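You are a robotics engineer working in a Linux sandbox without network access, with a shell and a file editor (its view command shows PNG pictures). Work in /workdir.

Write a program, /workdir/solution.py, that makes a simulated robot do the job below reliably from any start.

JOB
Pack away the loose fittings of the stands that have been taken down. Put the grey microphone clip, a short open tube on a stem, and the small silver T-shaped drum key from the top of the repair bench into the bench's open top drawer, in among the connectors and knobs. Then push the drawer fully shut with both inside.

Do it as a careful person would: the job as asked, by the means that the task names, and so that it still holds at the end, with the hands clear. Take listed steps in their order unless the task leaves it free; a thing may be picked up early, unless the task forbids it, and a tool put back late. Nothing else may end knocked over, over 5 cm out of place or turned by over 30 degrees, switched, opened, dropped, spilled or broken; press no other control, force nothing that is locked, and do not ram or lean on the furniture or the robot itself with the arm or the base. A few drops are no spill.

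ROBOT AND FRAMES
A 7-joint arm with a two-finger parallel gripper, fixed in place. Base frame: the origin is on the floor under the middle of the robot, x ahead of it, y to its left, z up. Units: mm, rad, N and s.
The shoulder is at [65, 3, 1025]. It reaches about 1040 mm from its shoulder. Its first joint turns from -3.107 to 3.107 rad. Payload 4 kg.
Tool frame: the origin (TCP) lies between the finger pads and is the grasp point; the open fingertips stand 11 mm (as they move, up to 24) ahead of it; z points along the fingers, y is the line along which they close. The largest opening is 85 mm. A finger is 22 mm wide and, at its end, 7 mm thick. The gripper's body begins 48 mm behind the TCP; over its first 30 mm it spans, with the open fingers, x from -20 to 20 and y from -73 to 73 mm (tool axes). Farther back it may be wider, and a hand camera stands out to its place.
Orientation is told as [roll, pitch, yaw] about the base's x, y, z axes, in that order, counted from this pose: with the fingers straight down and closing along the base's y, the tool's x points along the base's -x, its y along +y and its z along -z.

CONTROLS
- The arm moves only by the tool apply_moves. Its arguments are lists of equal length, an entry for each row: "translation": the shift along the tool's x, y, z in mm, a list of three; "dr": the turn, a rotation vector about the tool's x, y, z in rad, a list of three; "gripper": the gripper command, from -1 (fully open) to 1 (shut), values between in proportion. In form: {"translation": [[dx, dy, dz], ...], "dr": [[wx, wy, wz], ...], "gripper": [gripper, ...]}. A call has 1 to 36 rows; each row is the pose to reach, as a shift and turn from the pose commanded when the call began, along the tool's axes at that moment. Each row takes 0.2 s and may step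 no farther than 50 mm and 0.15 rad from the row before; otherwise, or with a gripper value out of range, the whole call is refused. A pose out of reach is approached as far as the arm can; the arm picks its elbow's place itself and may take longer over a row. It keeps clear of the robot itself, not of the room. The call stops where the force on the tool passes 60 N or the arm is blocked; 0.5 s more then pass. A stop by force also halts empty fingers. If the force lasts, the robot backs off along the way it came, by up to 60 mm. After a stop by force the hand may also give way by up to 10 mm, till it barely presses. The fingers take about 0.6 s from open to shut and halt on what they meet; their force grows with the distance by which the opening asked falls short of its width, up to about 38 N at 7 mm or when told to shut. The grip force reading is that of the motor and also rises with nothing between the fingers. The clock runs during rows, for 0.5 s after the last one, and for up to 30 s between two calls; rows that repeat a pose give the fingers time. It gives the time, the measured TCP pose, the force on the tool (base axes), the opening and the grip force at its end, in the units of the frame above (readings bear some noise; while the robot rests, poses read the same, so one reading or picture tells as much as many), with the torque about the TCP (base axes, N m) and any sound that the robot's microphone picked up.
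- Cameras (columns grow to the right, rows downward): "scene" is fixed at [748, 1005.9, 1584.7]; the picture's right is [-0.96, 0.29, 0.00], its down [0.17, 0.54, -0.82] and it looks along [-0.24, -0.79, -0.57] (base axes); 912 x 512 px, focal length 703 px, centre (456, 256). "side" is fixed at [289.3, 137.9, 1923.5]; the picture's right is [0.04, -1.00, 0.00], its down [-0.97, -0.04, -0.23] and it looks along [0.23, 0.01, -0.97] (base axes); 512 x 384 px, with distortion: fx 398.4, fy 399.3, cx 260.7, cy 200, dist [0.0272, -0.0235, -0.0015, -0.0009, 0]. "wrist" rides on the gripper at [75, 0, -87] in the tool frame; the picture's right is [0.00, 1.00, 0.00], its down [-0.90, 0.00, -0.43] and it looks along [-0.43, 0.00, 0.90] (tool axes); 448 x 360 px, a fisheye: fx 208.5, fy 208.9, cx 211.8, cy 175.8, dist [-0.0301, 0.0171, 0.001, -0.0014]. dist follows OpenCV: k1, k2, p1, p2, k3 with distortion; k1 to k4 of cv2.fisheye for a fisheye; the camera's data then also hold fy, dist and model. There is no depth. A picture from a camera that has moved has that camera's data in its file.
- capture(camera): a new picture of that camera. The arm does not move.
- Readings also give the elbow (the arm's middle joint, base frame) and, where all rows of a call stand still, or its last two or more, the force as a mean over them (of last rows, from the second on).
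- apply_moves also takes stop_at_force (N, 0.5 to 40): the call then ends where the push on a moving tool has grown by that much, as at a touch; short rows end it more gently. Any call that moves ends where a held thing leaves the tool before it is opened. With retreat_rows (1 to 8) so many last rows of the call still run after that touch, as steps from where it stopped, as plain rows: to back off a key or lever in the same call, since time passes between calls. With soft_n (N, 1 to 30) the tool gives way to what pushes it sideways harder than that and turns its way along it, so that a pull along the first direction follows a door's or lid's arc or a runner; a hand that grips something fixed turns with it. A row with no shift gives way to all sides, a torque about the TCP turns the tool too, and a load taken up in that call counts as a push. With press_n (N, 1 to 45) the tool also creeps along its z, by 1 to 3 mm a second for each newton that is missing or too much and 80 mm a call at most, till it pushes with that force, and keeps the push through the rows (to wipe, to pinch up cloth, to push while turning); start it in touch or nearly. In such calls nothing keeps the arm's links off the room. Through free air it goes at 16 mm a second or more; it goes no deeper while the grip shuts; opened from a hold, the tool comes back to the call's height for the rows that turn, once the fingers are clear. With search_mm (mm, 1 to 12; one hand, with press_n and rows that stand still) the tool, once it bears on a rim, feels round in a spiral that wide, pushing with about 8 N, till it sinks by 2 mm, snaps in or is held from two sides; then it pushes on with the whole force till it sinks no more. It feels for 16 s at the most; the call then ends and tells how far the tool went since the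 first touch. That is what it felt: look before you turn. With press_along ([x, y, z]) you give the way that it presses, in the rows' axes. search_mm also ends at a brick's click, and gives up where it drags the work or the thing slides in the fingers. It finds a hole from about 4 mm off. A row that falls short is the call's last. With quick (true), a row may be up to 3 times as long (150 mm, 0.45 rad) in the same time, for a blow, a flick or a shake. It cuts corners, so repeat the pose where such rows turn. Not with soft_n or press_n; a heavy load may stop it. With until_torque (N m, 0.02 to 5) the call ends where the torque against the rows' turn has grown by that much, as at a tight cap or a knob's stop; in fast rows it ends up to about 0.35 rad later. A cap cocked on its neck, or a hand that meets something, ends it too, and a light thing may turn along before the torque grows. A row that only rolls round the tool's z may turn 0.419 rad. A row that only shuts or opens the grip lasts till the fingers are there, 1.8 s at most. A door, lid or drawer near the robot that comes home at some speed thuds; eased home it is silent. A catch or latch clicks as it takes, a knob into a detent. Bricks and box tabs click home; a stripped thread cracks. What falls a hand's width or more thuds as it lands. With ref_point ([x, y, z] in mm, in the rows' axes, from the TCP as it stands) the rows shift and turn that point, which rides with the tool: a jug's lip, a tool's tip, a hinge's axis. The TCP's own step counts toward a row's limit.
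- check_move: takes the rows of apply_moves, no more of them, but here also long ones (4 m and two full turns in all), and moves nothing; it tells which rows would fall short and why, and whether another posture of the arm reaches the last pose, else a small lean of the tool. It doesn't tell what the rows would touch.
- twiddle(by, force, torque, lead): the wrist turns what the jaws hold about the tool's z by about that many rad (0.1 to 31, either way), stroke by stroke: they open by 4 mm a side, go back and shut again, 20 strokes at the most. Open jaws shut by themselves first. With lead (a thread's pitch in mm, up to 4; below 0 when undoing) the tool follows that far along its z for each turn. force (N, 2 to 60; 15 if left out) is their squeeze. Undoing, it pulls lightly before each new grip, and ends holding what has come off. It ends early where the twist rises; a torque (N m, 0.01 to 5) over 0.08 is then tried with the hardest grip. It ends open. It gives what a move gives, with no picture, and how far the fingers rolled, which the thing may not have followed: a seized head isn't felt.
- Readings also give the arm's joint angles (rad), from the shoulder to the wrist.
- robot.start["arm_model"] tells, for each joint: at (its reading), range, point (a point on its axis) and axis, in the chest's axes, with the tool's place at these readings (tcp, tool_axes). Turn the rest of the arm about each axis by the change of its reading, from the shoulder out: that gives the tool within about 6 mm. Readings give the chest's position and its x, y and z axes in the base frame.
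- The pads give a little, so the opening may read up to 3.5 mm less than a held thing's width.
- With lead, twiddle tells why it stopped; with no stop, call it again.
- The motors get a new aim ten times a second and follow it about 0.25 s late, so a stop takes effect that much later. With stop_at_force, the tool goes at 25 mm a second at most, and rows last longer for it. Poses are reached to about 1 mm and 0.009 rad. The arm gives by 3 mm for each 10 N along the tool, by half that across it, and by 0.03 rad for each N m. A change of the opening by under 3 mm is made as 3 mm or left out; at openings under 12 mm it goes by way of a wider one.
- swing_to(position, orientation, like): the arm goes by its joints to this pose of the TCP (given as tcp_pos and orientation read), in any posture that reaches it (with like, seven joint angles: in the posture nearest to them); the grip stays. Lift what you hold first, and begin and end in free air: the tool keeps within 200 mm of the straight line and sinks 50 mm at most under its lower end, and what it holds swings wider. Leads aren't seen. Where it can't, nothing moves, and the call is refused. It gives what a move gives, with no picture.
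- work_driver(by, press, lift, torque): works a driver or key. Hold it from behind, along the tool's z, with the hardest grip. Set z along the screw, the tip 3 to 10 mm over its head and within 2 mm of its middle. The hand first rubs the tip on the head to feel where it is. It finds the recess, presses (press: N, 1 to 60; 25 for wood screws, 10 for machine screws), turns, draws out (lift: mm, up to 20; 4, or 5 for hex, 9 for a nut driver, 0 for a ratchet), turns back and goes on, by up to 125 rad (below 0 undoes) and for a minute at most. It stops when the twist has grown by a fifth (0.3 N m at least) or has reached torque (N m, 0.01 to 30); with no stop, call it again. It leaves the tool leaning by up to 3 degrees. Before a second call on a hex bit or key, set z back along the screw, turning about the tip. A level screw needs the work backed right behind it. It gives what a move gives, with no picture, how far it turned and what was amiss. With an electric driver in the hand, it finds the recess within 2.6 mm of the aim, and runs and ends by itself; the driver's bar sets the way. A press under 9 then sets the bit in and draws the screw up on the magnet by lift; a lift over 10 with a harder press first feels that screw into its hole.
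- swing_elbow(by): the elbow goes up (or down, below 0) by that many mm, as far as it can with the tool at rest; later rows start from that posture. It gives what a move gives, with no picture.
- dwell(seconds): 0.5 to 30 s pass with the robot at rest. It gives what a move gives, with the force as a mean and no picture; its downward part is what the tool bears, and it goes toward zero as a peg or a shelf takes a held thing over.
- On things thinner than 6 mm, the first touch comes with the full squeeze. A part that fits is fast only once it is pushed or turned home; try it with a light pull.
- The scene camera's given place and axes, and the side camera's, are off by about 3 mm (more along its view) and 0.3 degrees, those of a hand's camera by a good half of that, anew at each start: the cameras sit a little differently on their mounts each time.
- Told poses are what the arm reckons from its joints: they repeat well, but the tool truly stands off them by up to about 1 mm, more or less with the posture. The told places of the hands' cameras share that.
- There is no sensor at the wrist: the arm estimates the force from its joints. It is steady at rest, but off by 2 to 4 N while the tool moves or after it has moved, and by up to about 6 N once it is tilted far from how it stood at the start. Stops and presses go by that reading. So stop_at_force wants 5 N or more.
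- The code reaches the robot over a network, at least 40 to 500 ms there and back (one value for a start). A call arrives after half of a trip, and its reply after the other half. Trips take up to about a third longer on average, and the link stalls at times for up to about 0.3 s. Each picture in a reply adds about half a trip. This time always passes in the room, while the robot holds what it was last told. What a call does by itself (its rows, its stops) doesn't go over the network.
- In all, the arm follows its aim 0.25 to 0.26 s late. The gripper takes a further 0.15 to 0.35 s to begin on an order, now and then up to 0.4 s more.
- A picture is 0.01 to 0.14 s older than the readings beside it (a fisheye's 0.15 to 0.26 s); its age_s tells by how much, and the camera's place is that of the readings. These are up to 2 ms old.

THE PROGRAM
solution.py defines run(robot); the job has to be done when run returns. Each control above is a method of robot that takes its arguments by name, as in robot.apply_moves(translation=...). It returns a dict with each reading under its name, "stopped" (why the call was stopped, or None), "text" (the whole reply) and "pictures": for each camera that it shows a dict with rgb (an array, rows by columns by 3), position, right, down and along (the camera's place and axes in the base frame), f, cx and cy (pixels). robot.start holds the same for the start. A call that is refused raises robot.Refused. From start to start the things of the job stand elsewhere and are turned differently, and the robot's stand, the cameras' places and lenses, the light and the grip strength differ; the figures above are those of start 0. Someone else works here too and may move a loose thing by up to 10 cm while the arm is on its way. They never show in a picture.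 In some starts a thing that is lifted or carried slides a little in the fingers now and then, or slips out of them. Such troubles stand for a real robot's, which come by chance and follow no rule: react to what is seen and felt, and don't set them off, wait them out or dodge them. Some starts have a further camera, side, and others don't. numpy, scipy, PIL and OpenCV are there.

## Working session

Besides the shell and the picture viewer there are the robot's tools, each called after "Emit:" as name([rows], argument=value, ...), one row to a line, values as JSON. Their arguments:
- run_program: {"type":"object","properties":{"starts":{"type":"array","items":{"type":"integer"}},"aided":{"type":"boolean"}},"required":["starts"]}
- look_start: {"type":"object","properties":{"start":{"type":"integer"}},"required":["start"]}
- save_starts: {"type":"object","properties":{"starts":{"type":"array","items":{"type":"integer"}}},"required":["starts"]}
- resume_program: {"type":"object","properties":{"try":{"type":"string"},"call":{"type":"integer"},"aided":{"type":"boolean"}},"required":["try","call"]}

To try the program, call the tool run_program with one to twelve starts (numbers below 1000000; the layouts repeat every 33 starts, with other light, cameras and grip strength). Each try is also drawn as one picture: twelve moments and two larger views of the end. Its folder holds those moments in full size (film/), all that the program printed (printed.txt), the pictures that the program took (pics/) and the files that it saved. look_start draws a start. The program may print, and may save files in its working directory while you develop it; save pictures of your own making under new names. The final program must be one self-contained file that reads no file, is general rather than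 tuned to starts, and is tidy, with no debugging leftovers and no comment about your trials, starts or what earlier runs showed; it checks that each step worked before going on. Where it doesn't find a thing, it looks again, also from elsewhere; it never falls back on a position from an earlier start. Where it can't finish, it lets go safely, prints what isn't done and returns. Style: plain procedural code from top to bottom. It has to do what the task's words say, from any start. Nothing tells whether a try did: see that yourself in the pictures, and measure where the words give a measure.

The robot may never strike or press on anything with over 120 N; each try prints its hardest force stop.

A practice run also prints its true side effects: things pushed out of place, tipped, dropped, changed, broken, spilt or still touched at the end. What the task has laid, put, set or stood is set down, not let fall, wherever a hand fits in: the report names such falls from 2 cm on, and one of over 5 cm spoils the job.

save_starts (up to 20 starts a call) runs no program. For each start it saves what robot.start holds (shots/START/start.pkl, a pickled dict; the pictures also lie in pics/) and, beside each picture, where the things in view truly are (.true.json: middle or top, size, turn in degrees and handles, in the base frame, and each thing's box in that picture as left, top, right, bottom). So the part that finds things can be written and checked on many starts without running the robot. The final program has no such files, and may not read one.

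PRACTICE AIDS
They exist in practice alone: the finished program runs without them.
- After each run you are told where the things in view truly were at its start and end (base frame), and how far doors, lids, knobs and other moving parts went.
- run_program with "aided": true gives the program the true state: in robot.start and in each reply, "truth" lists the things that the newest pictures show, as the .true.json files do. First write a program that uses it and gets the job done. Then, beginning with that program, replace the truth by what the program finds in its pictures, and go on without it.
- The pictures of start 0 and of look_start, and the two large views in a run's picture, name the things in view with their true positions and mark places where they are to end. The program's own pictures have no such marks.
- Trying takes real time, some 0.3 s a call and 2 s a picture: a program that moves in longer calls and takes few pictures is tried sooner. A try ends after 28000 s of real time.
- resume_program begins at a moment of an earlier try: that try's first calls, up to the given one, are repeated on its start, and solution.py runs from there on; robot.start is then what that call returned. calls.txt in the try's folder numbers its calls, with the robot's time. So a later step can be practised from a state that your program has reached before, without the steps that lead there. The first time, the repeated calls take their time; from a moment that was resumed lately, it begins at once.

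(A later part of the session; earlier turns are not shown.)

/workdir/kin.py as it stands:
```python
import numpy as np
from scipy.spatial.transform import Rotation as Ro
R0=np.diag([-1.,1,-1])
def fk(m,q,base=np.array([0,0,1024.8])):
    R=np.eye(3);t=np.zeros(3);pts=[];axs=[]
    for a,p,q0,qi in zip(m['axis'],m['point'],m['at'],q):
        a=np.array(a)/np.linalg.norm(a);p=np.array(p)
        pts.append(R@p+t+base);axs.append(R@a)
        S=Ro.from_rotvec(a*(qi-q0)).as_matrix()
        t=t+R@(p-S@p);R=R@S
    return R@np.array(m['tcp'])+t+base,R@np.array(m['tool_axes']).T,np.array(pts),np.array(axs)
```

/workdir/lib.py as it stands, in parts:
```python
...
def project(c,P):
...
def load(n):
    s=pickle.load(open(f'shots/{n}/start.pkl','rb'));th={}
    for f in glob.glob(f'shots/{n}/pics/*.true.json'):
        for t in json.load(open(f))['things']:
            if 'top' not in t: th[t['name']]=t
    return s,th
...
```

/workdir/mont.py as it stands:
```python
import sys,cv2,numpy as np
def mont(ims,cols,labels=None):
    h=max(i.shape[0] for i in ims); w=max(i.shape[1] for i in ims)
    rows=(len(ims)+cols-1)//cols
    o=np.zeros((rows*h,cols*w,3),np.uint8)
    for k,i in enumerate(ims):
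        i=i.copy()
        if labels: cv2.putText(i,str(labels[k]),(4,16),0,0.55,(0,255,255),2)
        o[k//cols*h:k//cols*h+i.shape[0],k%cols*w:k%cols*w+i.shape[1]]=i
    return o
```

View /workdir/v/a.png

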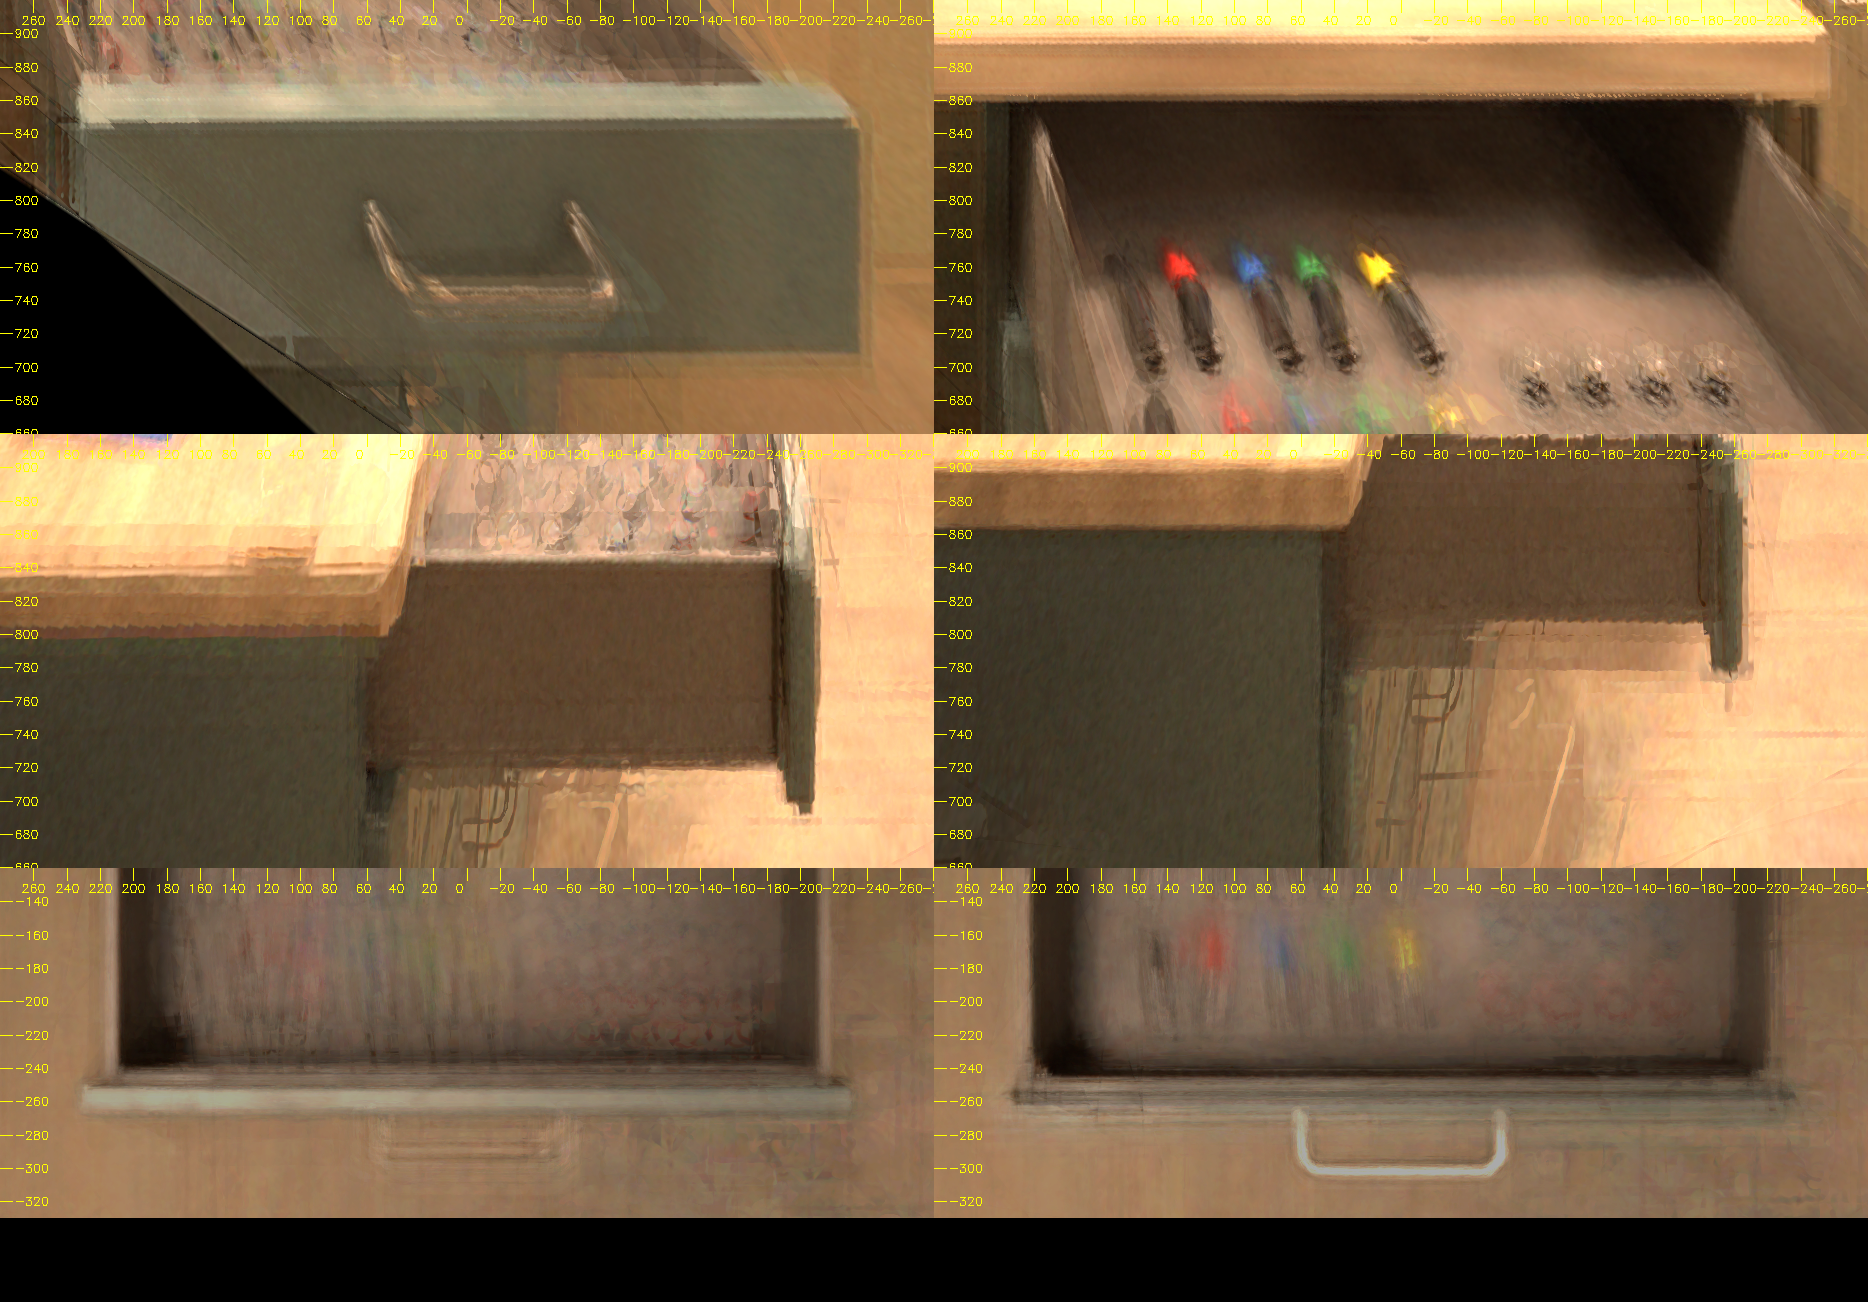

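```bash
cd /workdir; python3 - <<'E'
from lib import *
from kin import *
L=pickle.load(open('runs/004_start0/log.pkl','rb'))
def rot(r): return Ro.from_euler('xyz',r['orientation']).as_matrix()@R0
def ext(w): return np.sqrt(57.5**2-(w/2-5.5)**2)-33
def boxes(w):
    e=ext(w);h=w/2;B=[]
    for s in(1,-1):
        B+=[(-11,11,s*h,s*(h+7),e-22,e),(-11,11,s*h,s*(h+15),e-38,e-22),(-18,18,s*h,s*(h+28),e-62,e-38),(-20,20,s*10,s*(62+w*.13),-85,e-62)]
    B+=[(-38,38,-42,42,-140,-70),(-62,-38,-18,18,-135,-80),(56,102,-16,16,-122,-78),(40,82,-47,47,-180,-145),(-46,46,-46,46,-309,-140)]
    return B
def draw(p,r,S=3):
    q0=project(p,np.array(r['tcp_pos'])+[0,0,100])
    im=np.clip(cv2.warpAffine(p['rgb'],np.array([[S,0,310-S*q0[0]],[0,S,310-S*q0[1]]]),(620,620),flags=cv2.INTER_CUBIC)[...,::-1]*2.0,0,255).astype(np.uint8).copy()
    for k,b in enumerate(boxes(r['width'])):
        C=np.array([[b[i],b[2+j],b[4+l]] for i in(0,1) for j in (0,1) for l in(0,1)])
        q=(project(p,C@rot(r).T+r['tcp_pos'])-q0)*S+310
        cv2.polylines(im,[cv2.convexHull(q.astype(np.int32))],True,[(0,255,0),(255,255,0),(0,255,255),(255,0,255)][k%4],1)
    return im
ims=[draw(L[i][1]['pictures']['scene'],L[i][0]) for i in(3,15)]
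for n in(1,27,8,25):
    s,_=load(n);ims.append(draw(s['pictures']['scene'],s,2.2))
cv2.imwrite('v/a.png',mont(ims,3))
E
```

```text
(no output)
```

View /workdir/v/a.png

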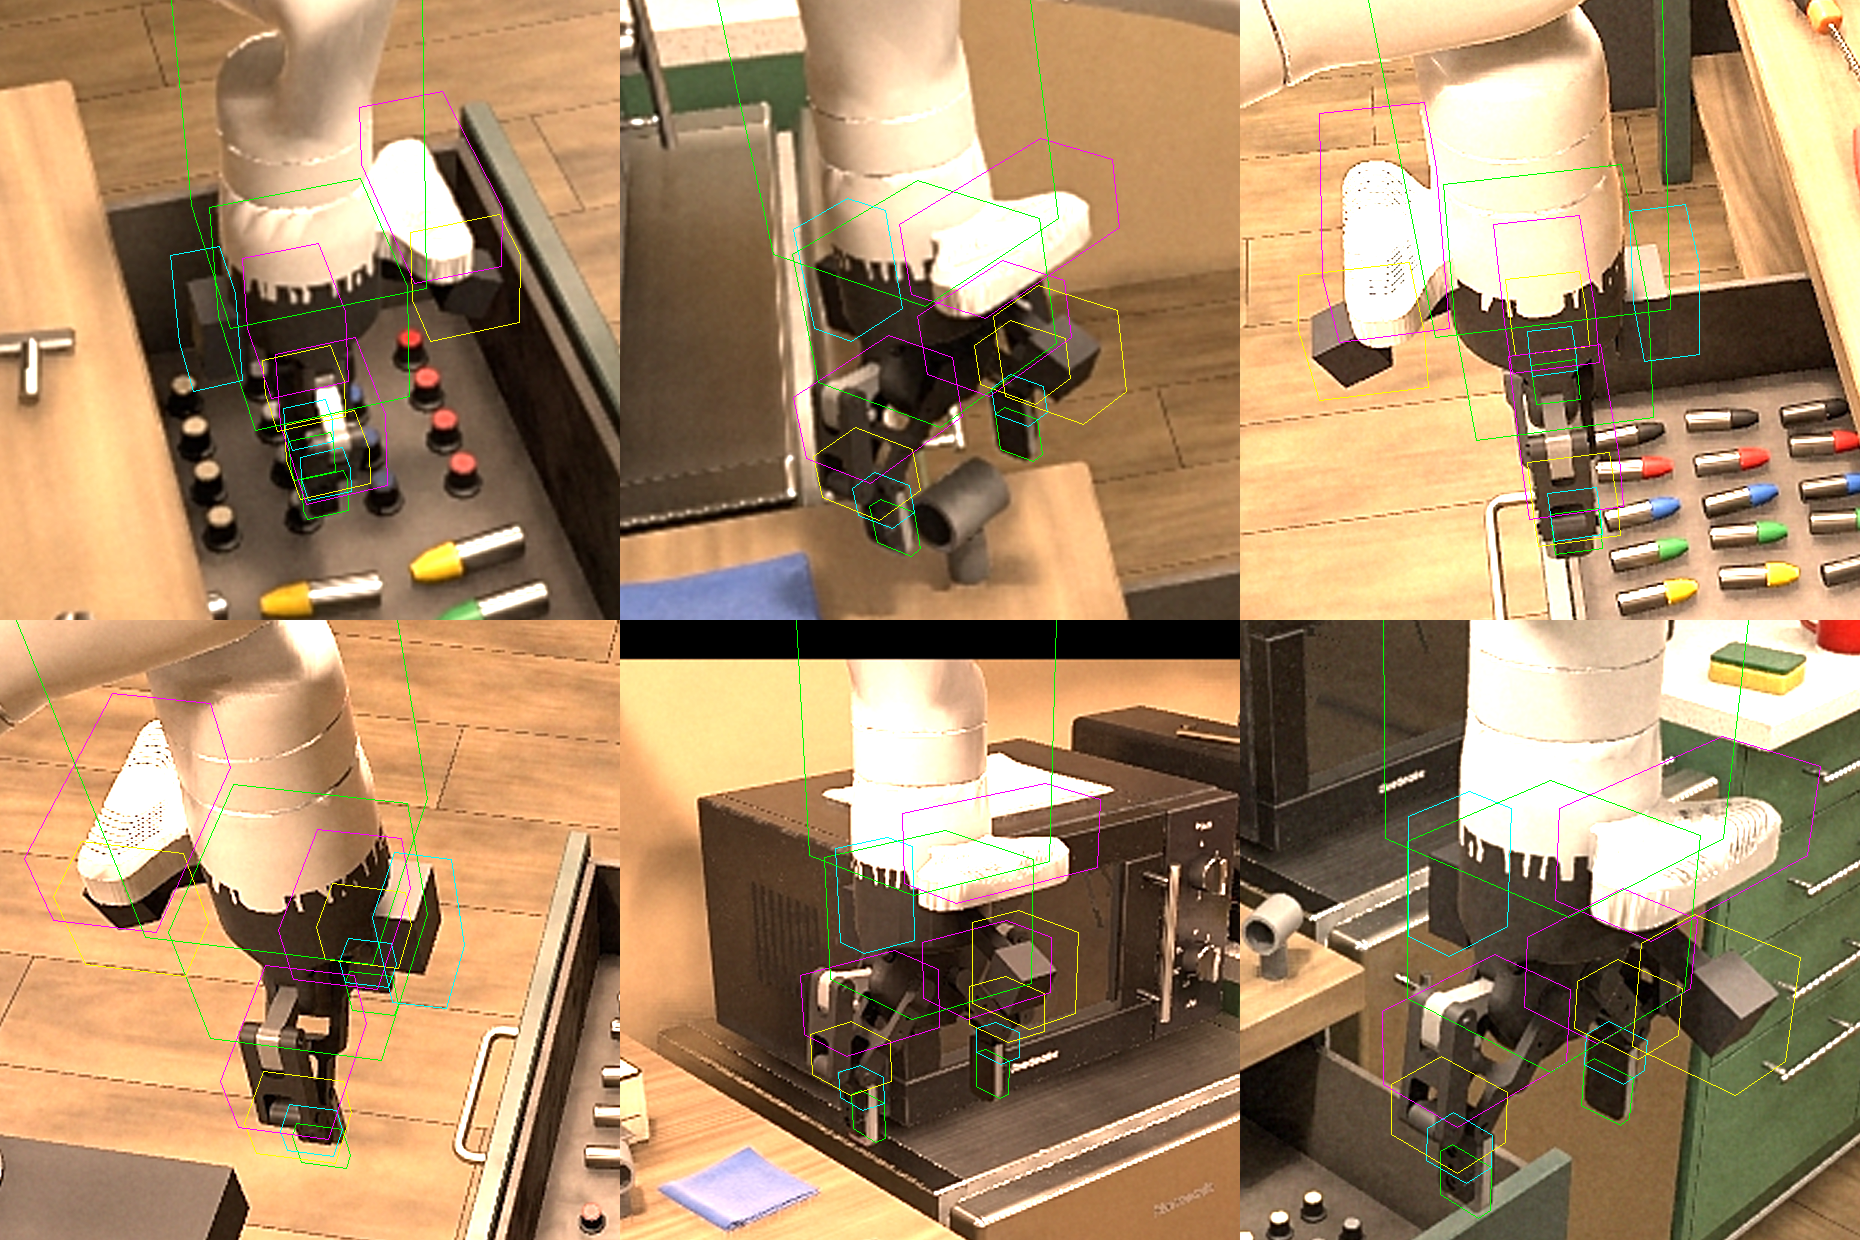

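Emit:
save_starts(starts=[100,201,302,403,504,605,706,807,908,1009,1110,1211,1312,1413,1514,1615,1716,1817,1918,2019])

```text
shots/100: start.pkl, pics/000_scene.true.json, pics/000_wrist.true.json, pics/000_side.true.json
shots/201: start.pkl, pics/000_scene.true.json, pics/000_wrist.true.json, pics/000_side.true.json
shots/302: start.pkl, pics/000_scene.true.json, pics/000_wrist.true.json, pics/000_side.true.json
shots/403: start.pkl, pics/000_scene.true.json, pics/000_wrist.true.json, pics/000_side.true.json
shots/504: start.pkl, pics/000_scene.true.json, pics/000_wrist.true.json, pics/000_side.true.json
shots/605: start.pkl, pics/000_scene.true.json, pics/000_wrist.true.json, pics/000_side.true.json
shots/706: start.pkl, pics/000_scene.true.json, pics/000_wrist.true.json, pics/000_side.true.json
shots/807: start.pkl, pics/000_scene.true.json, pics/000_wrist.true.json, pics/000_side.true.json
shots/908: start.pkl, pics/000_scene.true.json, pics/000_wrist.true.json, pics/000_side.true.json
shots/1009: start.pkl, pics/000_scene.true.json, pics/000_wrist.true.json, pics/000_side.true.json
shots/1110: start.pkl, pics/000_scene.true.json, pics/000_wrist.true.json, pics/000_side.true.json
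shots/1211: start.pkl, pics/000_scene.true.json, pics/000_wrist.true.json, pics/000_side.true.json
shots/1312: start.pkl, pics/000_scene.true.json, pics/000_wrist.true.json, pics/000_side.true.json
shots/1413: start.pkl, pics/000_scene.true.json, pics/000_wrist.true.json, pics/000_side.true.json
shots/1514: start.pkl, pics/000_scene.true.json, pics/000_wrist.true.json, pics/000_side.true.json
shots/1615: start.pkl, pics/000_scene.true.json, pics/000_wrist.true.json, pics/000_side.true.json
shots/1716: start.pkl, pics/000_scene.true.json, pics/000_wrist.true.json, pics/000_side.true.json
shots/1817: start.pkl, pics/000_scene.true.json, pics/000_wrist.true.json, pics/000_side.true.json
shots/1918: start.pkl, pics/000_scene.true.json, pics/000_wrist.true.json, pics/000_side.true.json
shots/2019: start.pkl, pics/000_scene.true.json, pics/000_wrist.true.json, pics/000_side.true.json
```

```bash
cd /workdir; python3 - <<'E'
from lib import *
from kin import *
import os
np.set_printoptions(precision=2,suppress=True,linewidth=200)
def rot(r): return Ro.from_euler('xyz',r['orientation']).as_matrix()@R0
ns=sorted(int(x) for x in os.listdir('shots'))
ims=[]
for n in ns:
    s,th=load(n);c=s['pictures']['wrist'];R=rot(s)
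    if n>32 or n<4:
        print(n,n%33,list(s['pictures']),R.T@(c['position']-s['tcp_pos']),R.T@c['along'],c['f'],c['cx'],c['cy'],c['rgb'].shape,s['pictures']['scene']['position'],s['tcp_pos'],th.get('drum key',{}).get('centre'),round(c['rgb'].mean()))
    row=[]
    for sg in(-1,1):
        Zs,Xs=np.meshgrid(np.arange(25,-35,-.33),np.arange(-20,20,.33)*sg,indexing='ij')
        P=np.stack([Xs,np.full_like(Xs,sg*42.5),Zs],-1)@R.T+s['tcp_pos']
        q=project(c,P).astype(np.float32)
        im=np.clip((cv2.remap(c['rgb'],q[...,0],q[...,1],cv2.INTER_CUBIC)[...,::-1]/255.)**.6*330,0,255).astype(np.uint8).copy()
        for x in(-11,11):
            for z in (11,-26.5): cv2.circle(im,(int((x+20)/.33),int((25-z)/.33)),2,(0,255,0),-1)
        row.append(im)
    ims.append(np.hstack(row))
cv2.imwrite('v/a.png',mont(ims[:28],7,ns))
E
```

```text
0 0 ['scene', 'wrist', 'side'] [ 74.8   -0.77 -87.6 ] [-0.43 -0.    0.9 ] 208.5 211.8 175.8 (360, 448, 3) [ 748.  1005.9 1584.7] [372.6, 55.9, 1191.8] [723.0, 255.0, 905.0] 59
1 1 ['scene', 'wrist', 'side'] [ 76.    0.  -88.1] [-0.43 -0.    0.9 ] 208.5 211.8 175.8 (360, 448, 3) [ 338.3 -323.3 1731. ] [348.6, 141.6, 1148.9] [797.0, 342.0, 905.0] 68
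2 2 ['scene', 'wrist', 'side'] [ 75.6  -0.6 -87.9] [-0.43  0.    0.9 ] 208.5 211.8 175.8 (360, 448, 3) [ 331.   806.6 1780.3] [371.6, -58.8, 1139.9] [602.0, 356.0, 905.0] 55
3 3 ['scene', 'wrist', 'side'] [ 75.43   0.52 -87.55] [-0.43  0.    0.9 ] 208.5 211.8 175.8 (360, 448, 3) [-319.5  597.5 1601.3] [376.4, -9.4, 1151.6] [751.0, 356.0, 905.0] 62
100 1 ['scene', 'wrist', 'side'] [ 74.5   1.  -87.8] [-0.43 -0.    0.9 ] 208.5 211.8 175.8 (360, 448, 3) [   2.8  633.4 1786.2] [415.8, 195.6, 1117.7] [797.0, 342.0, 905.0] 56
201 3 ['scene', 'wrist', 'side'] [ 74.7  -0.8 -87.9] [-0.43  0.    0.9 ] 208.5 211.8 175.8 (360, 448, 3) [-204.6 1119.9 1869.4] [85.2, 366.3, 1117.6] [751.0, 356.0, 905.0] 59
302 5 ['scene', 'wrist', 'side'] [ 74.5  -0.5 -87.9] [-0.43 -0.    0.9 ] 208.5 211.8 175.8 (360, 448, 3) [-148.4  784.5 1495. ] [383.8, 252.9, 1155.2] [821.0, 262.0, 905.0] 62
403 7 ['scene', 'wrist', 'side'] [ 75.62  -0.2  -87.85] [-0.43 -0.    0.9 ] 208.5 211.8 175.8 (360, 448, 3) [-209.5 1000.  1891.6] [376.0, 17.3, 1165.6] [631.0, 330.0, 905.0] 72
504 9 ['scene', 'wrist', 'side'] [ 75.1   -0.75 -87.8 ] [-0.43 -0.    0.9 ] 208.5 211.8 175.8 (360, 448, 3) [  60.7  747.5 1711. ] [396.1, 233.5, 1149.8] [699.0, 120.0, 905.0] 53
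605 11 ['scene', 'wrist', 'side'] [ 75.42  -0.5  -87.65] [-0.43 -0.    0.9 ] 208.5 211.8 175.8 (360, 448, 3) [ 305.5 -304.  1772.1] [426.0, 174.9, 1117.9] [644.0, 278.0, 905.0] 58
706 13 ['scene', 'wrist', 'side'] [ 74.9  -0.6 -87.9] [-0.43 -0.    0.9 ] 208.5 211.8 175.8 (360, 448, 3) [ -39.1  872.4 2078.9] [364.0, 95.2, 1216.1] [595.0, 264.0, 905.0] 61
807 15 ['scene', 'wrist', 'side'] [ 75.76  -0.07 -87.88] [-0.43  0.    0.9 ] 208.5 211.8 175.8 (360, 448, 3) [ 486.3 1202.5 1621.7] [166.9, 337.6, 1160.0] [394.0, 451.0, 905.0] 55
908 17 ['scene', 'wrist', 'side'] [ 75.01  -0.93 -88.07] [-0.43  0.    0.9 ] 208.5 211.8 175.8 (360, 448, 3) [-205.1 1088.3 1783.1] [373.5, 47.6, 1196.8] [643.0, 311.0, 905.0] 53
1009 19 ['scene', 'wrist', 'side'] [ 75.3  -0.6 -87.7] [-0.43  0.    0.9 ] 208.5 211.8 175.8 (360, 448, 3) [-197.7  656.6 1491. ] [374.0, -40.0, 1169.3] [814.0, 231.0, 905.0] 67
1110 21 ['scene', 'wrist', 'side'] [ 75.62  -0.38 -87.95] [-0.43  0.    0.9 ] 208.5 211.8 175.8 (360, 448, 3) [  75.1 1002.5 1511.7] [446.5, -112.1, 1118.0] [604.0, 264.0, 905.0] 49
1211 23 ['scene', 'wrist', 'side'] [ 75.3   0.5 -88. ] [-0.43 -0.    0.9 ] 208.5 211.8 175.8 (360, 448, 3) [ 281.7 -356.3 1745.5] [166.2, 337.7, 1117.2] [670.0, 316.0, 905.0] 65
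1312 25 ['scene', 'wrist', 'side'] [ 74.6   -0.62 -87.9 ] [-0.43  0.    0.9 ] 208.5 211.8 175.8 (360, 448, 3) [ 441.2 1073.3 1509.2] [185.1, 327.3, 1168.5] [670.0, 278.0, 905.0] 57
1413 27 ['scene', 'wrist', 'side'] [ 74.9   -0.65 -87.8 ] [-0.43  0.    0.9 ] 208.5 211.8 175.8 (360, 448, 3) [ 450.7 -547.9 1612.7] [393.7, 238.2, 1140.7] [807.0, 237.0, 905.0] 56
1514 29 ['scene', 'wrist', 'side'] [ 75.9   0.3 -87.8] [-0.43  0.    0.9 ] 208.5 211.8 175.8 (360, 448, 3) [1064.1  596.6 1541.2] [432.4, 156.0, 1117.6] [715.0, -132.0, 905.0] 57
1615 31 ['scene', 'wrist', 'side'] [ 74.2   0.1 -87.9] [-0.43  0.    0.9 ] 208.5 211.8 175.8 (360, 448, 3) [ 569.6  997.7 1633.1] [244.2, 286.2, 1117.6] [824.0, 247.0, 905.0] 60
1716 0 ['scene', 'wrist', 'side'] [ 75.83   0.07 -87.55] [-0.43  0.    0.9 ] 208.5 211.8 175.8 (360, 448, 3) [ 304.6  930.4 1652.8] [359.9, 111.0, 1148.9] [723.0, 255.0, 905.0] 59
1817 2 ['scene', 'wrist', 'side'] [ 75.68   0.02 -87.55] [-0.43 -0.    0.9 ] 208.5 211.8 175.8 (360, 448, 3) [ 412.3 -587.  1575.9] [259.4, 272.2, 1192.3] [602.0, 356.0, 905.0] 61
1918 4 ['scene', 'wrist', 'side'] [ 74.7  -0.4 -87.6] [-0.43  0.    0.9 ] 208.5 211.8 175.8 (360, 448, 3) [ 410.5 1022.3 1582.5] [268.8, 263.1, 1117.6] [654.0, 300.0, 905.0] 59
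2019 6 ['scene', 'wrist', 'side'] [ 75.3  -0.3 -87.6] [-0.43 -0.    0.9 ] 208.5 211.8 175.8 (360, 448, 3) [-434.   834.8 2049.5] [257.8, 273.4, 1117.5] [614.0, 521.0, 905.0] 65
```

View /workdir/v/a.png

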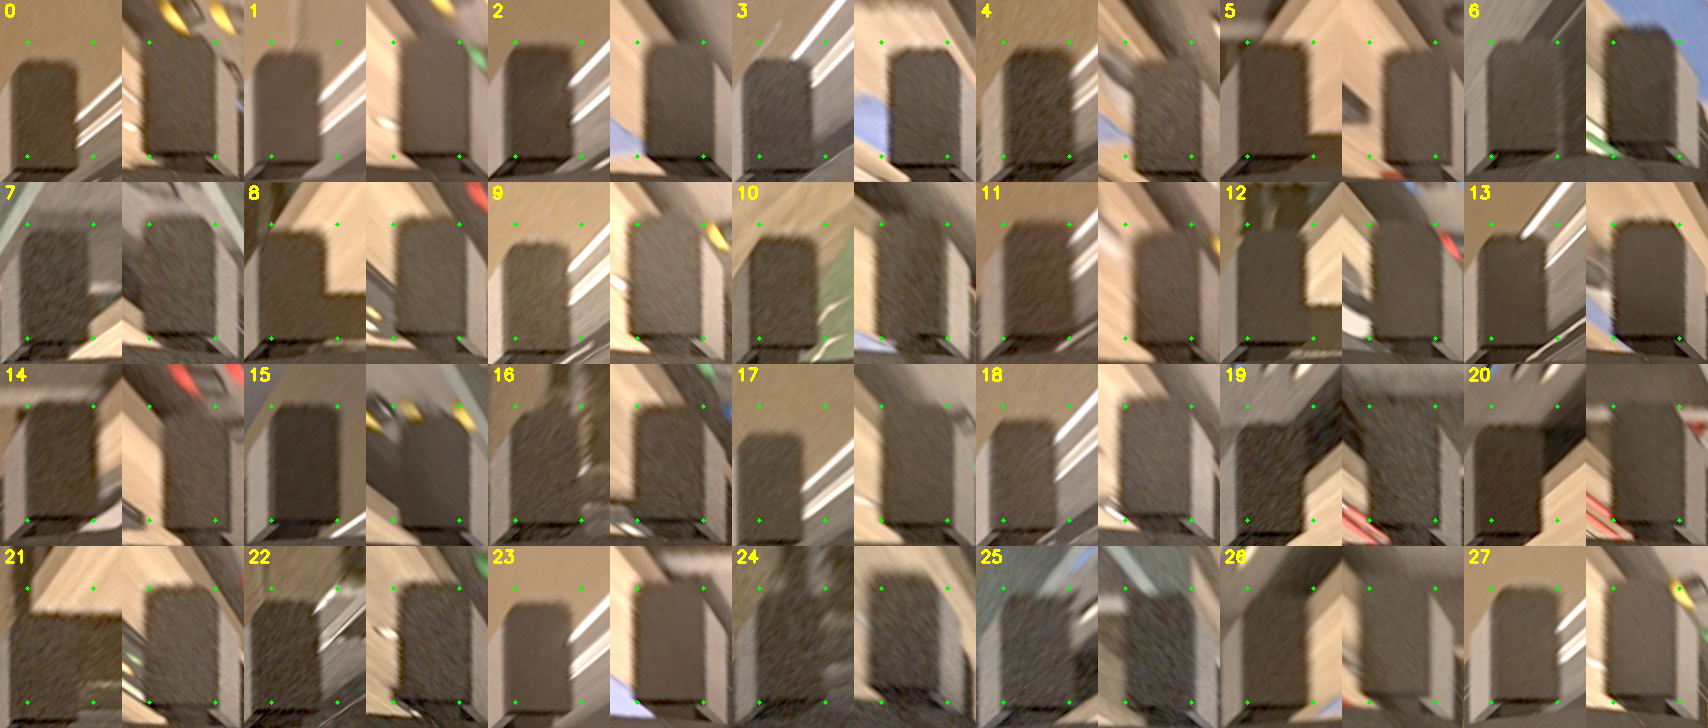

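```bash
cd /workdir; mkdir -p src; cat > src/00_head.py <<'E'
"""Put the microphone clip and the drum key into the open bench drawer and push it shut.

The work is planned in the bench's frame: the origin is on the floor under the bench's front edge,
at the drawer's middle; u points into the bench, v to its left, z up. Lengths are in mm.
A hand pose is [u, v, z, heading, lean]: heading is the direction of the hand's camera side, lean
is how far the fingers point that way from straight down. The fingers always close level.
"""
import cv2
import numpy as np
from scipy.spatial.transform import Rotation

# The furniture's measures. Those along u count from the face of the drawer's front panel.
BENCH_Z, FLOOR_Z, PANEL_Z, WALL_Z, HANDLE_Z = 900.0, 724.0, 852.0, 845.0, 797.0
BENCH_END_V, INNER_V, PANEL_V, HANDLE_V = -260.0, 210.0, 232.0, 60.0
PANEL_U, INNER_U, HANDLE_U, HANDLE_RADIUS = 18.0, 28.0, -34.0, 3.5
SHUT_FACE_U = 12.0
CONTENTS_HEIGHT = 20.0

# Each way in which a thing can rest: its rods (end, end, radius) and its grips
# (x, y, z, closing direction, width, height of the fingertips, cost).
RESTS = {
    "clip standing": {
        "rods": [((0, -20, 45.5), (0, 20, 45.5), 16), ((0, 0, 0), (0, 0, 31), 9)],
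        "grips": [(0, 0, 45.5, 0, 32, 27, 0), (0, 0, 45.5, np.pi / 2, 40, 27, 1)]},
    "clip on its side": {
        "rods": [((0, -20, 16), (0, 20, 16), 16), ((14.3, 0, 13.7), (44.9, 0, 8.9), 9)],
        "grips": [(5, 0, 16, np.pi / 2, 40, 3, 0), (33, 0, 11, np.pi / 2, 18, 2, 1)]},
    "clip on its end": {
        "rods": [((0, 0, 0), (0, 0, 40), 16), ((14.5, 0, 20), (45.5, 0, 20), 9)],
        "grips": [(0, 0, 28, np.pi / 2, 32, 18, 0)]},
    "key lying": {
        "rods": [((18, -21, 5), (18, 21, 5), 5), ((-23, 0, 5), (13, 0, 5), 5)],
        "grips": [(-3, 0, 5, np.pi / 2, 10, 1, 0), (18, 0, 5, np.pi / 2, 42, 1, 0),
                  (0, 0, 5, 0, 46, 1, 0), (18, 17, 5, 0, 10, 1, 0), (18, -17, 5, 0, 10, 1, 0)]},
}
THINGS = {"microphone clip": ["clip standing", "clip on its side", "clip on its end"],
          "drum key": ["key lying"]}

FULL_OPENING = 85.0
CARRY_HEIGHT = 42.0
STAND_OFF = 75.0
TRAVEL_Z = 1010.0
MAP_HALF = 500


# ---------------------------------------------------------------- geometry

def wrap(angle):
    return (angle + np.pi) % (2 * np.pi) - np.pi


def turn(angle):
    c, s = np.cos(angle), np.sin(angle)
    return np.array([[c, -s, 0], [s, c, 0], [0, 0, 1]])


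def hand_axes(heading, lean):
    """The tool's x, y and z as columns."""
    c, s = np.cos(lean), np.sin(lean)
    return turn(heading) @ np.array([[c, 0, s], [0, -1, 0], [s, 0, -c]])


def to_base(bench, pose):
    position = bench["origin"] + turn(bench["yaw"]) @ pose[:3]
    return position, hand_axes(pose[3] + bench["yaw"], pose[4])


def shifted(pose, u=0.0, v=0.0, z=0.0, back=0.0):
    """The pose, shifted along the bench's axes and back along the fingers."""
    shift = np.array([u, v, z]) - back * hand_axes(pose[3], pose[4])[:, 2]
    return pose + np.r_[shift, 0, 0]


def placed(thing, points):
    """Points of a thing's own frame in the bench's frame."""
    return np.asarray(points, float) @ turn(thing["yaw"]).T + thing["at"]


def rod_axes(a, b):
    along = (b - a) / np.linalg.norm(b - a)
    side = np.cross(along, [0, 0, 1] if abs(along[2]) < 0.9 else [1, 0, 0])
    side /= np.linalg.norm(side)
    return along, side, np.cross(along, side)


def surface_points(rest):
    points = []
    angles = np.arange(12)[:, None] * np.pi / 6
    for a, b, radius in RESTS[rest]["rods"]:
        a, b = np.array(a, float), np.array(b, float)
        _, side, up = rod_axes(a, b)
        ring = radius * (np.cos(angles) * side + np.sin(angles) * up)
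        points += [middle + ring for middle in np.linspace(a, b, 9)]
    return np.vstack(points)


def tip_reach(opening):
    """How far the fingertips stand ahead of the TCP; the fingers swing on links."""
    return np.sqrt(57.5 ** 2 - (opening / 2 - 5.5) ** 2) - 33.0


def hand_points(opening):
    """Points that outline the fingers, the gripper, its cameras and the wrist, in tool axes."""
    tip, half = tip_reach(opening), opening / 2
    boxes = [(60, 98, -14, 14, -116, -82, 10), (-56, -38, -17, 17, -130, -88, 10),
             (40, 78, -47, 47, -168, -143, 12)]
    for s in (1, -1):
        boxes += [(-11, 11, s * half, s * (half + 7), tip - 26, tip, 4),
                  (-11, 11, s * half, s * (half + 14), tip - 38, tip - 26, 7),
                  (-18, 18, s * half, s * (half + 28), tip - 62, tip - 38, 10),
                  (-20, 20, s * 10, s * (62 + 0.13 * opening), -85, tip - 62, 10)]
    points = []
    for box in boxes:
        sides = [np.linspace(lo, hi, 2 + int(abs(hi - lo) / box[6])) for lo, hi in zip(box[0:6:2], box[1:6:2])]
        grid = np.stack(np.meshgrid(*sides), -1).reshape(-1, 3)
        faces = sum((grid[:, i] == sides[i][0]) * 1 + (grid[:, i] == sides[i][-1]) for i in range(3))
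        points.append(grid[faces >= 2])
    angles = np.arange(16) * np.pi / 8
    for z in np.arange(-72, -320, -16):
        radius = 40 if z > -120 else 47
        points.append(np.c_[radius * np.cos(angles), radius * np.sin(angles), np.full(16, z)])
    return np.vstack(points)

E
cat > src/10_arm.py <<'E'

# ---------------------------------------------------------------- the arm

def arm_measures(start):
    model = start["arm_model"]
    points = np.array(model["point"])
    return {"shoulder": np.r_[points[0][:2], points[1][2]] + start["chest position"],
            "upper": np.linalg.norm(points[3] - points[1]),
            "lower": np.linalg.norm(points[5] - points[3]),
            "hand": np.linalg.norm(model["tcp"] - points[5])}


def posture(job, pose):
    """Joint angles for the pose with the elbow up, or None where they come near a limit."""
    arm = job["arm"]
    position, axes = to_base(job["bench"], pose)
    wrist = position - arm["hand"] * axes[:, 2] - arm["shoulder"]
    cosine = (wrist @ wrist - arm["upper"] ** 2 - arm["lower"] ** 2) / (2 * arm["upper"] * arm["lower"])
    if not np.cos(2.4) < cosine < np.cos(0.38):
        return None
    q1, q4 = np.arctan2(wrist[1], wrist[0]), np.arccos(cosine)
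    q2 = (np.arctan2(np.hypot(*wrist[:2]), wrist[2])
          - np.arctan2(arm["lower"] * np.sin(q4), arm["upper"] + arm["lower"] * cosine))
    rest = (turn(q1) @ Rotation.from_euler("y", q2 + q4).as_matrix()).T @ axes @ turn(np.pi)
    q5, q6 = -np.arctan2(rest[1, 2], rest[0, 2]), np.arccos(np.clip(rest[2, 2], -1, 1))
    q7 = -np.arctan2(rest[2, 1], -rest[2, 0])
    wound = abs(pose[3] + job["bench"]["yaw"] - q1 - q7) > np.pi
    if wound or abs(q5) > 1.6 or not 0.25 < q6 < 1.95 or abs(q7) > 2.8:
        return None
    return [float(q) for q in (q1, q2, 0, q4, q5, q6, q7)]


def unwound(job, pose):
    """The same pose with the heading that the last joint reaches without passing its stop."""
    ahead = to_base(job["bench"], pose)[0] - job["arm"]["shoulder"]
    outward = np.arctan2(ahead[1], ahead[0]) - job["bench"]["yaw"]
    return np.r_[pose[:3], outward + wrap(pose[3] - outward), pose[4]]


def in_reach(job, *poses):
    """Whether the straight ways from pose to pose are in reach."""
    way = [p for a, b in zip(poses, poses[1:]) for p in np.linspace(a, b, 5)]
    return all(posture(job, p) for p in way or poses)


def measured_axes(reading):
    return Rotation.from_euler("xyz", reading["orientation"]).as_matrix() @ np.diag([-1.0, 1, -1])


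def hand_pose(job):
    bench, now = job["bench"], job["now"]
    position = turn(-bench["yaw"]) @ (now["tcp_pos"] - bench["origin"])
    axes = turn(-bench["yaw"]) @ measured_axes(now)
    heading = np.arctan2(axes[0, 1], -axes[1, 1])
    return unwound(job, np.r_[position, heading, np.arctan2(axes[2, 0], -axes[2, 2])])


def send(job, poses, **options):
    """Run through the poses, one to a row. False if the arm stopped or fell short."""
    for first in range(0, len(poses), 36):
        here, axes = np.array(job["now"]["tcp_pos"]), measured_axes(job["now"])
        rows = [to_base(job["bench"], pose) for pose in poses[first:first + 36]]
        job["now"] = job["robot"].apply_moves(
            translation=[(axes.T @ (position - here)).tolist() for position, _ in rows],
            dr=[Rotation.from_matrix(axes.T @ goal).as_rotvec().tolist() for _, goal in rows],
            gripper=[1 - 2 * job["opening"] / FULL_OPENING] * len(rows), **options)
        if job["now"]["stopped"] or np.linalg.norm(rows[-1][0] - job["now"]["tcp_pos"]) > 12:
            return False
    return True


def move(job, *poses, step=28.0, **options):
    """Move straight from pose to pose by at most step mm a row, easing out of and into each."""
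    rows, here = [], hand_pose(job)
    for goal in poses:
        length = max(np.linalg.norm((goal - here)[:3]) / step, np.linalg.norm((goal - here)[3:]) / 0.125)
        speeds = np.r_[0.4, np.ones(int(np.ceil(max(length - 0.8, 0)))), 0.4]
        rows += [here + share * (goal - here) for share in np.cumsum(speeds) / speeds.sum()]
        here = goal
    leg = 36 if abs(rows[-1][3] - rows[0][3]) < 2.8 else 22
    return all(send(job, rows[i:i + leg], **options) for i in range(0, len(rows), leg))


def set_opening(job, opening):
    job["opening"] = float(np.clip(opening, 0, FULL_OPENING))
    job["now"] = job["robot"].apply_moves(translation=[[0, 0, 0]] * 4, dr=[[0, 0, 0]] * 4,
                                          gripper=[1 - 2 * job["opening"] / FULL_OPENING] * 4)


def swing(job, pose):
    """Go to the pose by the joints, into the posture with the elbow up."""
    position, _ = to_base(job["bench"], pose)
    orientation = [0.0, float(pose[4]), float(wrap(pose[3] + job["bench"]["yaw"] - np.pi))]
    try:
        job["now"] = job["robot"].swing_to(position=position.tolist(), orientation=orientation,
                                           like=posture(job, pose))
    except job["robot"].Refused:
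        return move(job, pose)
    return not job["now"]["stopped"]


def rise(job):
    """Straight up to the height for travel, and back along the fingers where the reach ends."""
    here = hand_pose(job)
    if here[2] > TRAVEL_Z - 5:
        return True
    up = shifted(here, z=TRAVEL_Z - here[2])
    if not posture(job, up) and here[2] > BENCH_Z:
        up = shifted(here, back=(TRAVEL_Z - here[2]) / np.cos(here[4]))
    return move(job, up)


def travel(job, pose):
    """Take the empty hand to the pose, over all that stands on the bench."""
    if not rise(job):
        return False
    above = shifted(pose, back=max(TRAVEL_Z - pose[2], 0) / np.cos(pose[4]))
    if pose[2] < BENCH_Z + 50:
        above = shifted(pose, z=TRAVEL_Z - pose[2])
    if in_reach(job, hand_pose(job), above) and abs(job["now"]["joint angles"][2]) < 0.8:
        if move(job, above, pose, step=40):
            return True
        if job["now"]["stopped"] or not rise(job):
            return False
    return swing(job, above) and move(job, pose)

E
cat > src/30_plan.py <<'E'

# ---------------------------------------------------------------- choosing grasps and places

def blank_map():
    """A map of the bench's frame, a pixel to a mm: rows go along u, columns along v."""
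    return np.zeros((2 * MAP_HALF, 2 * MAP_HALF), np.uint8)


def map_box(u0, u1, v0, v1):
    mask = blank_map()
    u0, u1, v0, v1 = (int(np.clip(round(x) + MAP_HALF, 0, 2 * MAP_HALF)) for x in (u0, u1, v0, v1))
    mask[u0:u1 + 1, v0:v1 + 1] = 1
    return mask


def map_hull(points):
    mask = blank_map()
    cv2.fillConvexPoly(mask, cv2.convexHull(np.rint(points[:, 1::-1] + MAP_HALF).astype(np.int32)), 1)
    return mask


def footprint(thing):
    rods = np.split(placed(thing, surface_points(thing["rest"])), len(RESTS[thing["rest"]]["rods"]))
    return np.max([map_hull(rod) for rod in rods], axis=0)


def obstacle(mask, top, margin):
    """What stands on the mask up to the height top, and should be passed by the margin."""
    outside = cv2.distanceTransform(1 - mask, cv2.DIST_L2, cv2.DIST_MASK_PRECISE)
    inside = cv2.distanceTransform(mask, cv2.DIST_L2, cv2.DIST_MASK_PRECISE)
    return {"distance": np.minimum(outside, 999) - inside, "top": top, "margin": margin}


def furniture(bench):
    face = bench["face"]
    walls = map_box(face, 0, -PANEL_V, PANEL_V) - map_box(face + INNER_U, 0, -INNER_V, INNER_V)
    return [obstacle(map_box(0, MAP_HALF, BENCH_END_V, MAP_HALF), BENCH_Z, 8), obstacle(walls, PANEL_Z, 8)]


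def slack(obstacles, points, shifts=np.zeros((1, 2))):
    """For each level shift: by how much the points, coming from above, clear all the margins."""
    least = np.full(len(shifts), 20.0)
    for item in obstacles:
        low = points[points[:, 2] < item["top"] + item["margin"] + 8]
        if len(low):
            cells = np.clip(np.rint(low[:, :2] + shifts[:, None] + MAP_HALF).astype(int), 0, 2 * MAP_HALF - 1)
            aside, over = item["distance"][cells[..., 0], cells[..., 1]], low[:, 2] - item["top"]
            clear = np.where(over > 0, np.hypot(np.maximum(aside, 0), over), np.maximum(aside, over))
            least = np.minimum(least, clear.min(1) - item["margin"])
    return least


def hand_at(pose, points):
    return points @ hand_axes(pose[3], pose[4]).T + pose[:3]


def grip_pose(grip, side, lean):
    """The hand's pose in the thing's frame: the fingers' lower corners at the grip's tip height,
    and what the pads span at the grip's height centred on its point."""
    x, y, z, closing, width, tip_z, _ = grip
    heading, depth = closing + side * np.pi / 2, z - tip_z
    behind = depth * np.tan(lean)
    ahead = min(depth / max(np.tan(lean), 1e-6), 22 / np.cos(lean) - behind)
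    corner = np.array([x, y, tip_z]) - turn(heading)[:, 0] * (ahead - behind) / 2
    return np.r_[corner - hand_axes(heading, lean) @ [-11, 0, tip_reach(width)], heading, lean]


def pose_on(job, thing, local):
    return unwound(job, np.r_[placed(thing, local[:3]), local[3] + thing["yaw"], local[4]])


def carried(thing, pose):
    """The pose that holds the thing at the height for carrying."""
    return shifted(pose, z=BENCH_Z + CARRY_HEIGHT - thing["at"][2])


def grasp_options(job, thing, obstacles):
    """The ways to take the thing that are in reach, with the least leans that do."""
    options = []
    for grip in RESTS[thing["rest"]]["grips"]:
        width = grip[4]
        for side in (1, -1):
            found = 0
            for lean in np.radians([0, 10, 18, 25, 31, 37, 43]):
                local = grip_pose(grip, side, lean)
                pose = pose_on(job, thing, local)
                if not in_reach(job, shifted(pose, back=STAND_OFF), pose, carried(thing, pose)):
                    continue
                room, opening = max((min(slack(obstacles, hand_at(pose, hand_points(width + gap)))[0], 3)
                                     + gap / 8, width + gap) for gap in (10, 16, 24))
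                options.append({"local": local, "width": width, "opening": opening,
                                "score": room - grip[6] - 4 * lean})
                found += 1
                if found == 2:
                    break
    return sorted(options, key=lambda option: -option["score"])


def free_spots(bench, rest, obstacles):
    """For each turn of the thing, the spots on the drawer's floor where it has most room."""
    spots = np.mgrid[bench["face"] + INNER_U + 40:-40:2, 45 - INNER_V:INNER_V - 45:2].reshape(2, -1).T
    spots = spots[slack(obstacles, np.array([[0, 0, FLOOR_Z]]), spots) > -2]
    result = []
    for yaw in np.radians(np.arange(0, 360, 15)):
        room = slack(obstacles, surface_points(rest) @ turn(yaw).T + [0, 0, FLOOR_Z], spots)
        good = np.flatnonzero(room > min(room.max(initial=0), 5) - 3)
        good = good[::1 + len(good) // 500]
        if len(good):
            result.append((yaw, spots[good], room[good]))
    return result


def choose_place(job, thing, options, obstacles, reserved=()):
    """The best of the grasps, together with a place in the drawer for it."""
    best = None
    spots = free_spots(job["bench"], thing["rest"], obstacles + list(reserved))
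    for option in options:
        points = hand_points(option["width"] + 6)
        start = carried(thing, pose_on(job, thing, option["local"]))
        for yaw, shifts, room in spots:
            if best and option["score"] + min(room.max(), 7) < best["score"]:
                continue
            goal = {"rest": thing["rest"], "at": np.array([0, 0, FLOOR_Z]), "yaw": yaw}
            hand = hand_at(pose_on(job, goal, option["local"]), points)
            room = np.minimum(room, slack(obstacles[2:], hand, shifts))
            walls = slack(obstacles[:2], hand, shifts)
            scores = np.where(walls < 0, -np.inf, np.minimum(room, 7) + 0.05 * room + 0.1 * walls)
            for i in np.argsort(-scores)[:40:8]:
                goal["at"] = np.r_[shifts[i], FLOOR_Z]
                pose = pose_on(job, goal, option["local"])
                score = option["score"] + scores[i] - 0.8 * abs(pose[3] - start[3])
                if scores[i] == -np.inf or (best and score < best["score"]):
                    break
                if in_reach(job, start, carried(goal, pose), pose):
                    best = dict(option, goal=goal, score=score, room=room[i])
                    break
    return best

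E
cat > src/dev_aided.py <<'E'

import pickle, time
LOG=[]
def true_bench(start):
    d=[t for t in start['truth'] if 'handles' in t and t['name']=='top bench drawer'][0]
    u=-np.array(d['axis']);u/=np.linalg.norm(u)
    o=np.array(d['handles'][0])+u*(22+d['now']);o[2]=0
    return {'origin':o,'yaw':np.arctan2(u[1],u[0]),'face':12-d['now']}
def true_thing(bench,truth,name):
    for t in truth:
        if t['name']==name:
            at=turn(-bench['yaw'])@(np.array(t['centre'])-bench['origin']);at[2]=BENCH_Z
            return {'rest':THINGS[name][0],'at':at,'yaw':np.radians(t['yaw'])-bench['yaw']}
def true_contents():
    m=blank_map()
    for u in(-170,-125,-80,-35):
        for v in(-165,-130,-95,-60): cv2.circle(m,(v+500,u+500),11,1,-1)
    for u in(-154,-74,6):
        for v in(-1,39,78,118,160):
            m|=map_box(u-30,u+8,v-10,v+10)|map_hull(np.array([[u+8,v-9],[u+8,v+9],[u+31,v-4],[u+31,v+4]]))
    return m
E
cat > t_plan.py <<'E'
exec(''.join(open('src/'+f).read() for f in('00_head.py','10_arm.py','30_plan.py','dev_aided.py')))
from lib import load
np.set_printoptions(precision=1,suppress=True,linewidth=200)
for n in range(33):
    s,th=load(n);s['truth']=list(th.values());b=true_bench(s)
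    job={'bench':b,'arm':arm_measures(s),'now':s}
    t0=time.time()
    obs=furniture(b)+[obstacle(true_contents(),FLOOR_Z+20,1)]
    for name in THINGS:
        t=true_thing(b,s['truth'],name)
        o=grasp_options(job,t,[])
        p=choose_place(job,t,o,obs)
        if p is None: print(n,name,'NONE',len(o));continue
        a=pose_on(job,t,p['local']);z=pose_on(job,p['goal'],p['local'])
        print(n,name[:4],t['at'][:2],len(o),'w',p['width'],'lean',round(np.degrees(a[4])),'h',round(np.degrees(a[3])),'->',round(np.degrees(z[3])),z[:2],'room %.1f'%p['room'],'%.1fs'%(time.time()-t0),end=' | ')
    print()
E
python3 t_plan.py
```

```text
Still running in the background as job /tmp/bash_jobs.1000/97a25d90d400 (pid 1668).
```

```bash
cat /tmp/bash_jobs.1000/97a25d90d400/stdout /tmp/bash_jobs.1000/97a25d90d400/stderr; kill -- -$(cat /tmp/bash_jobs.1000/97a25d90d400/pid); cd /workdir; sed -i 's/for n in range(33):/import sys\nfor n in eval(sys.argv[1]):/' t_plan.py; timeout 200 python3 -m cProfile -s tottime t_plan.py '[0]' | head -20
```

```text
0 micr [  73. -173.] 4 w 32 lean 10 h 43 -> 90 [-116.   -30.2] room 11.8 6.4s | 0 drum [ 53. -25.] 10 w 10 lean 18 h 82 -> 150 [-110.3  -30.8] room 4.4 14.2s | 
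         688420 function calls (673727 primitive calls) in 15.337 seconds

   Ordered by: internal time

   ncalls  tottime  percall  cumtime  percall filename:lineno(function)
      280   11.697    0.042   13.634    0.049 <string>:289(slack)
      694    0.921    0.001    0.928    0.001 _methods.py:98(_clip)
     2931    0.731    0.000    0.731    0.000 {method 'astype' of 'numpy.ndarray' objects}
     1074    0.270    0.000    0.270    0.000 {method 'reduce' of 'numpy.ufunc' objects}
        6    0.125    0.021    0.125    0.021 {distanceTransform}
    64/61    0.114    0.002    0.120    0.002 {built-in method _imp.create_dynamic}
      363    0.074    0.000    0.074    0.000 {built-in method marshal.loads}
      718    0.055    0.000    0.055    0.000 {method 'read' of '_io.BufferedReader' objects}
     1787    0.040    0.000    0.058    0.000 _index_tricks_impl.py:344(__getitem__)
     2100    0.032    0.000    0.049    0.000 function_base.py:26(linspace)
       56    0.031    0.001    0.194    0.003 <string>:102(hand_points)
  584/546    0.029    0.000    0.073    0.000 {built-in method builtins.__build_class__}
        2    0.028    0.014   13.267    6.633 <string>:348(free_spots)
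    64/26    0.025    0.000    0.689    0.026 {built-in method _imp.exec_dynamic}
```

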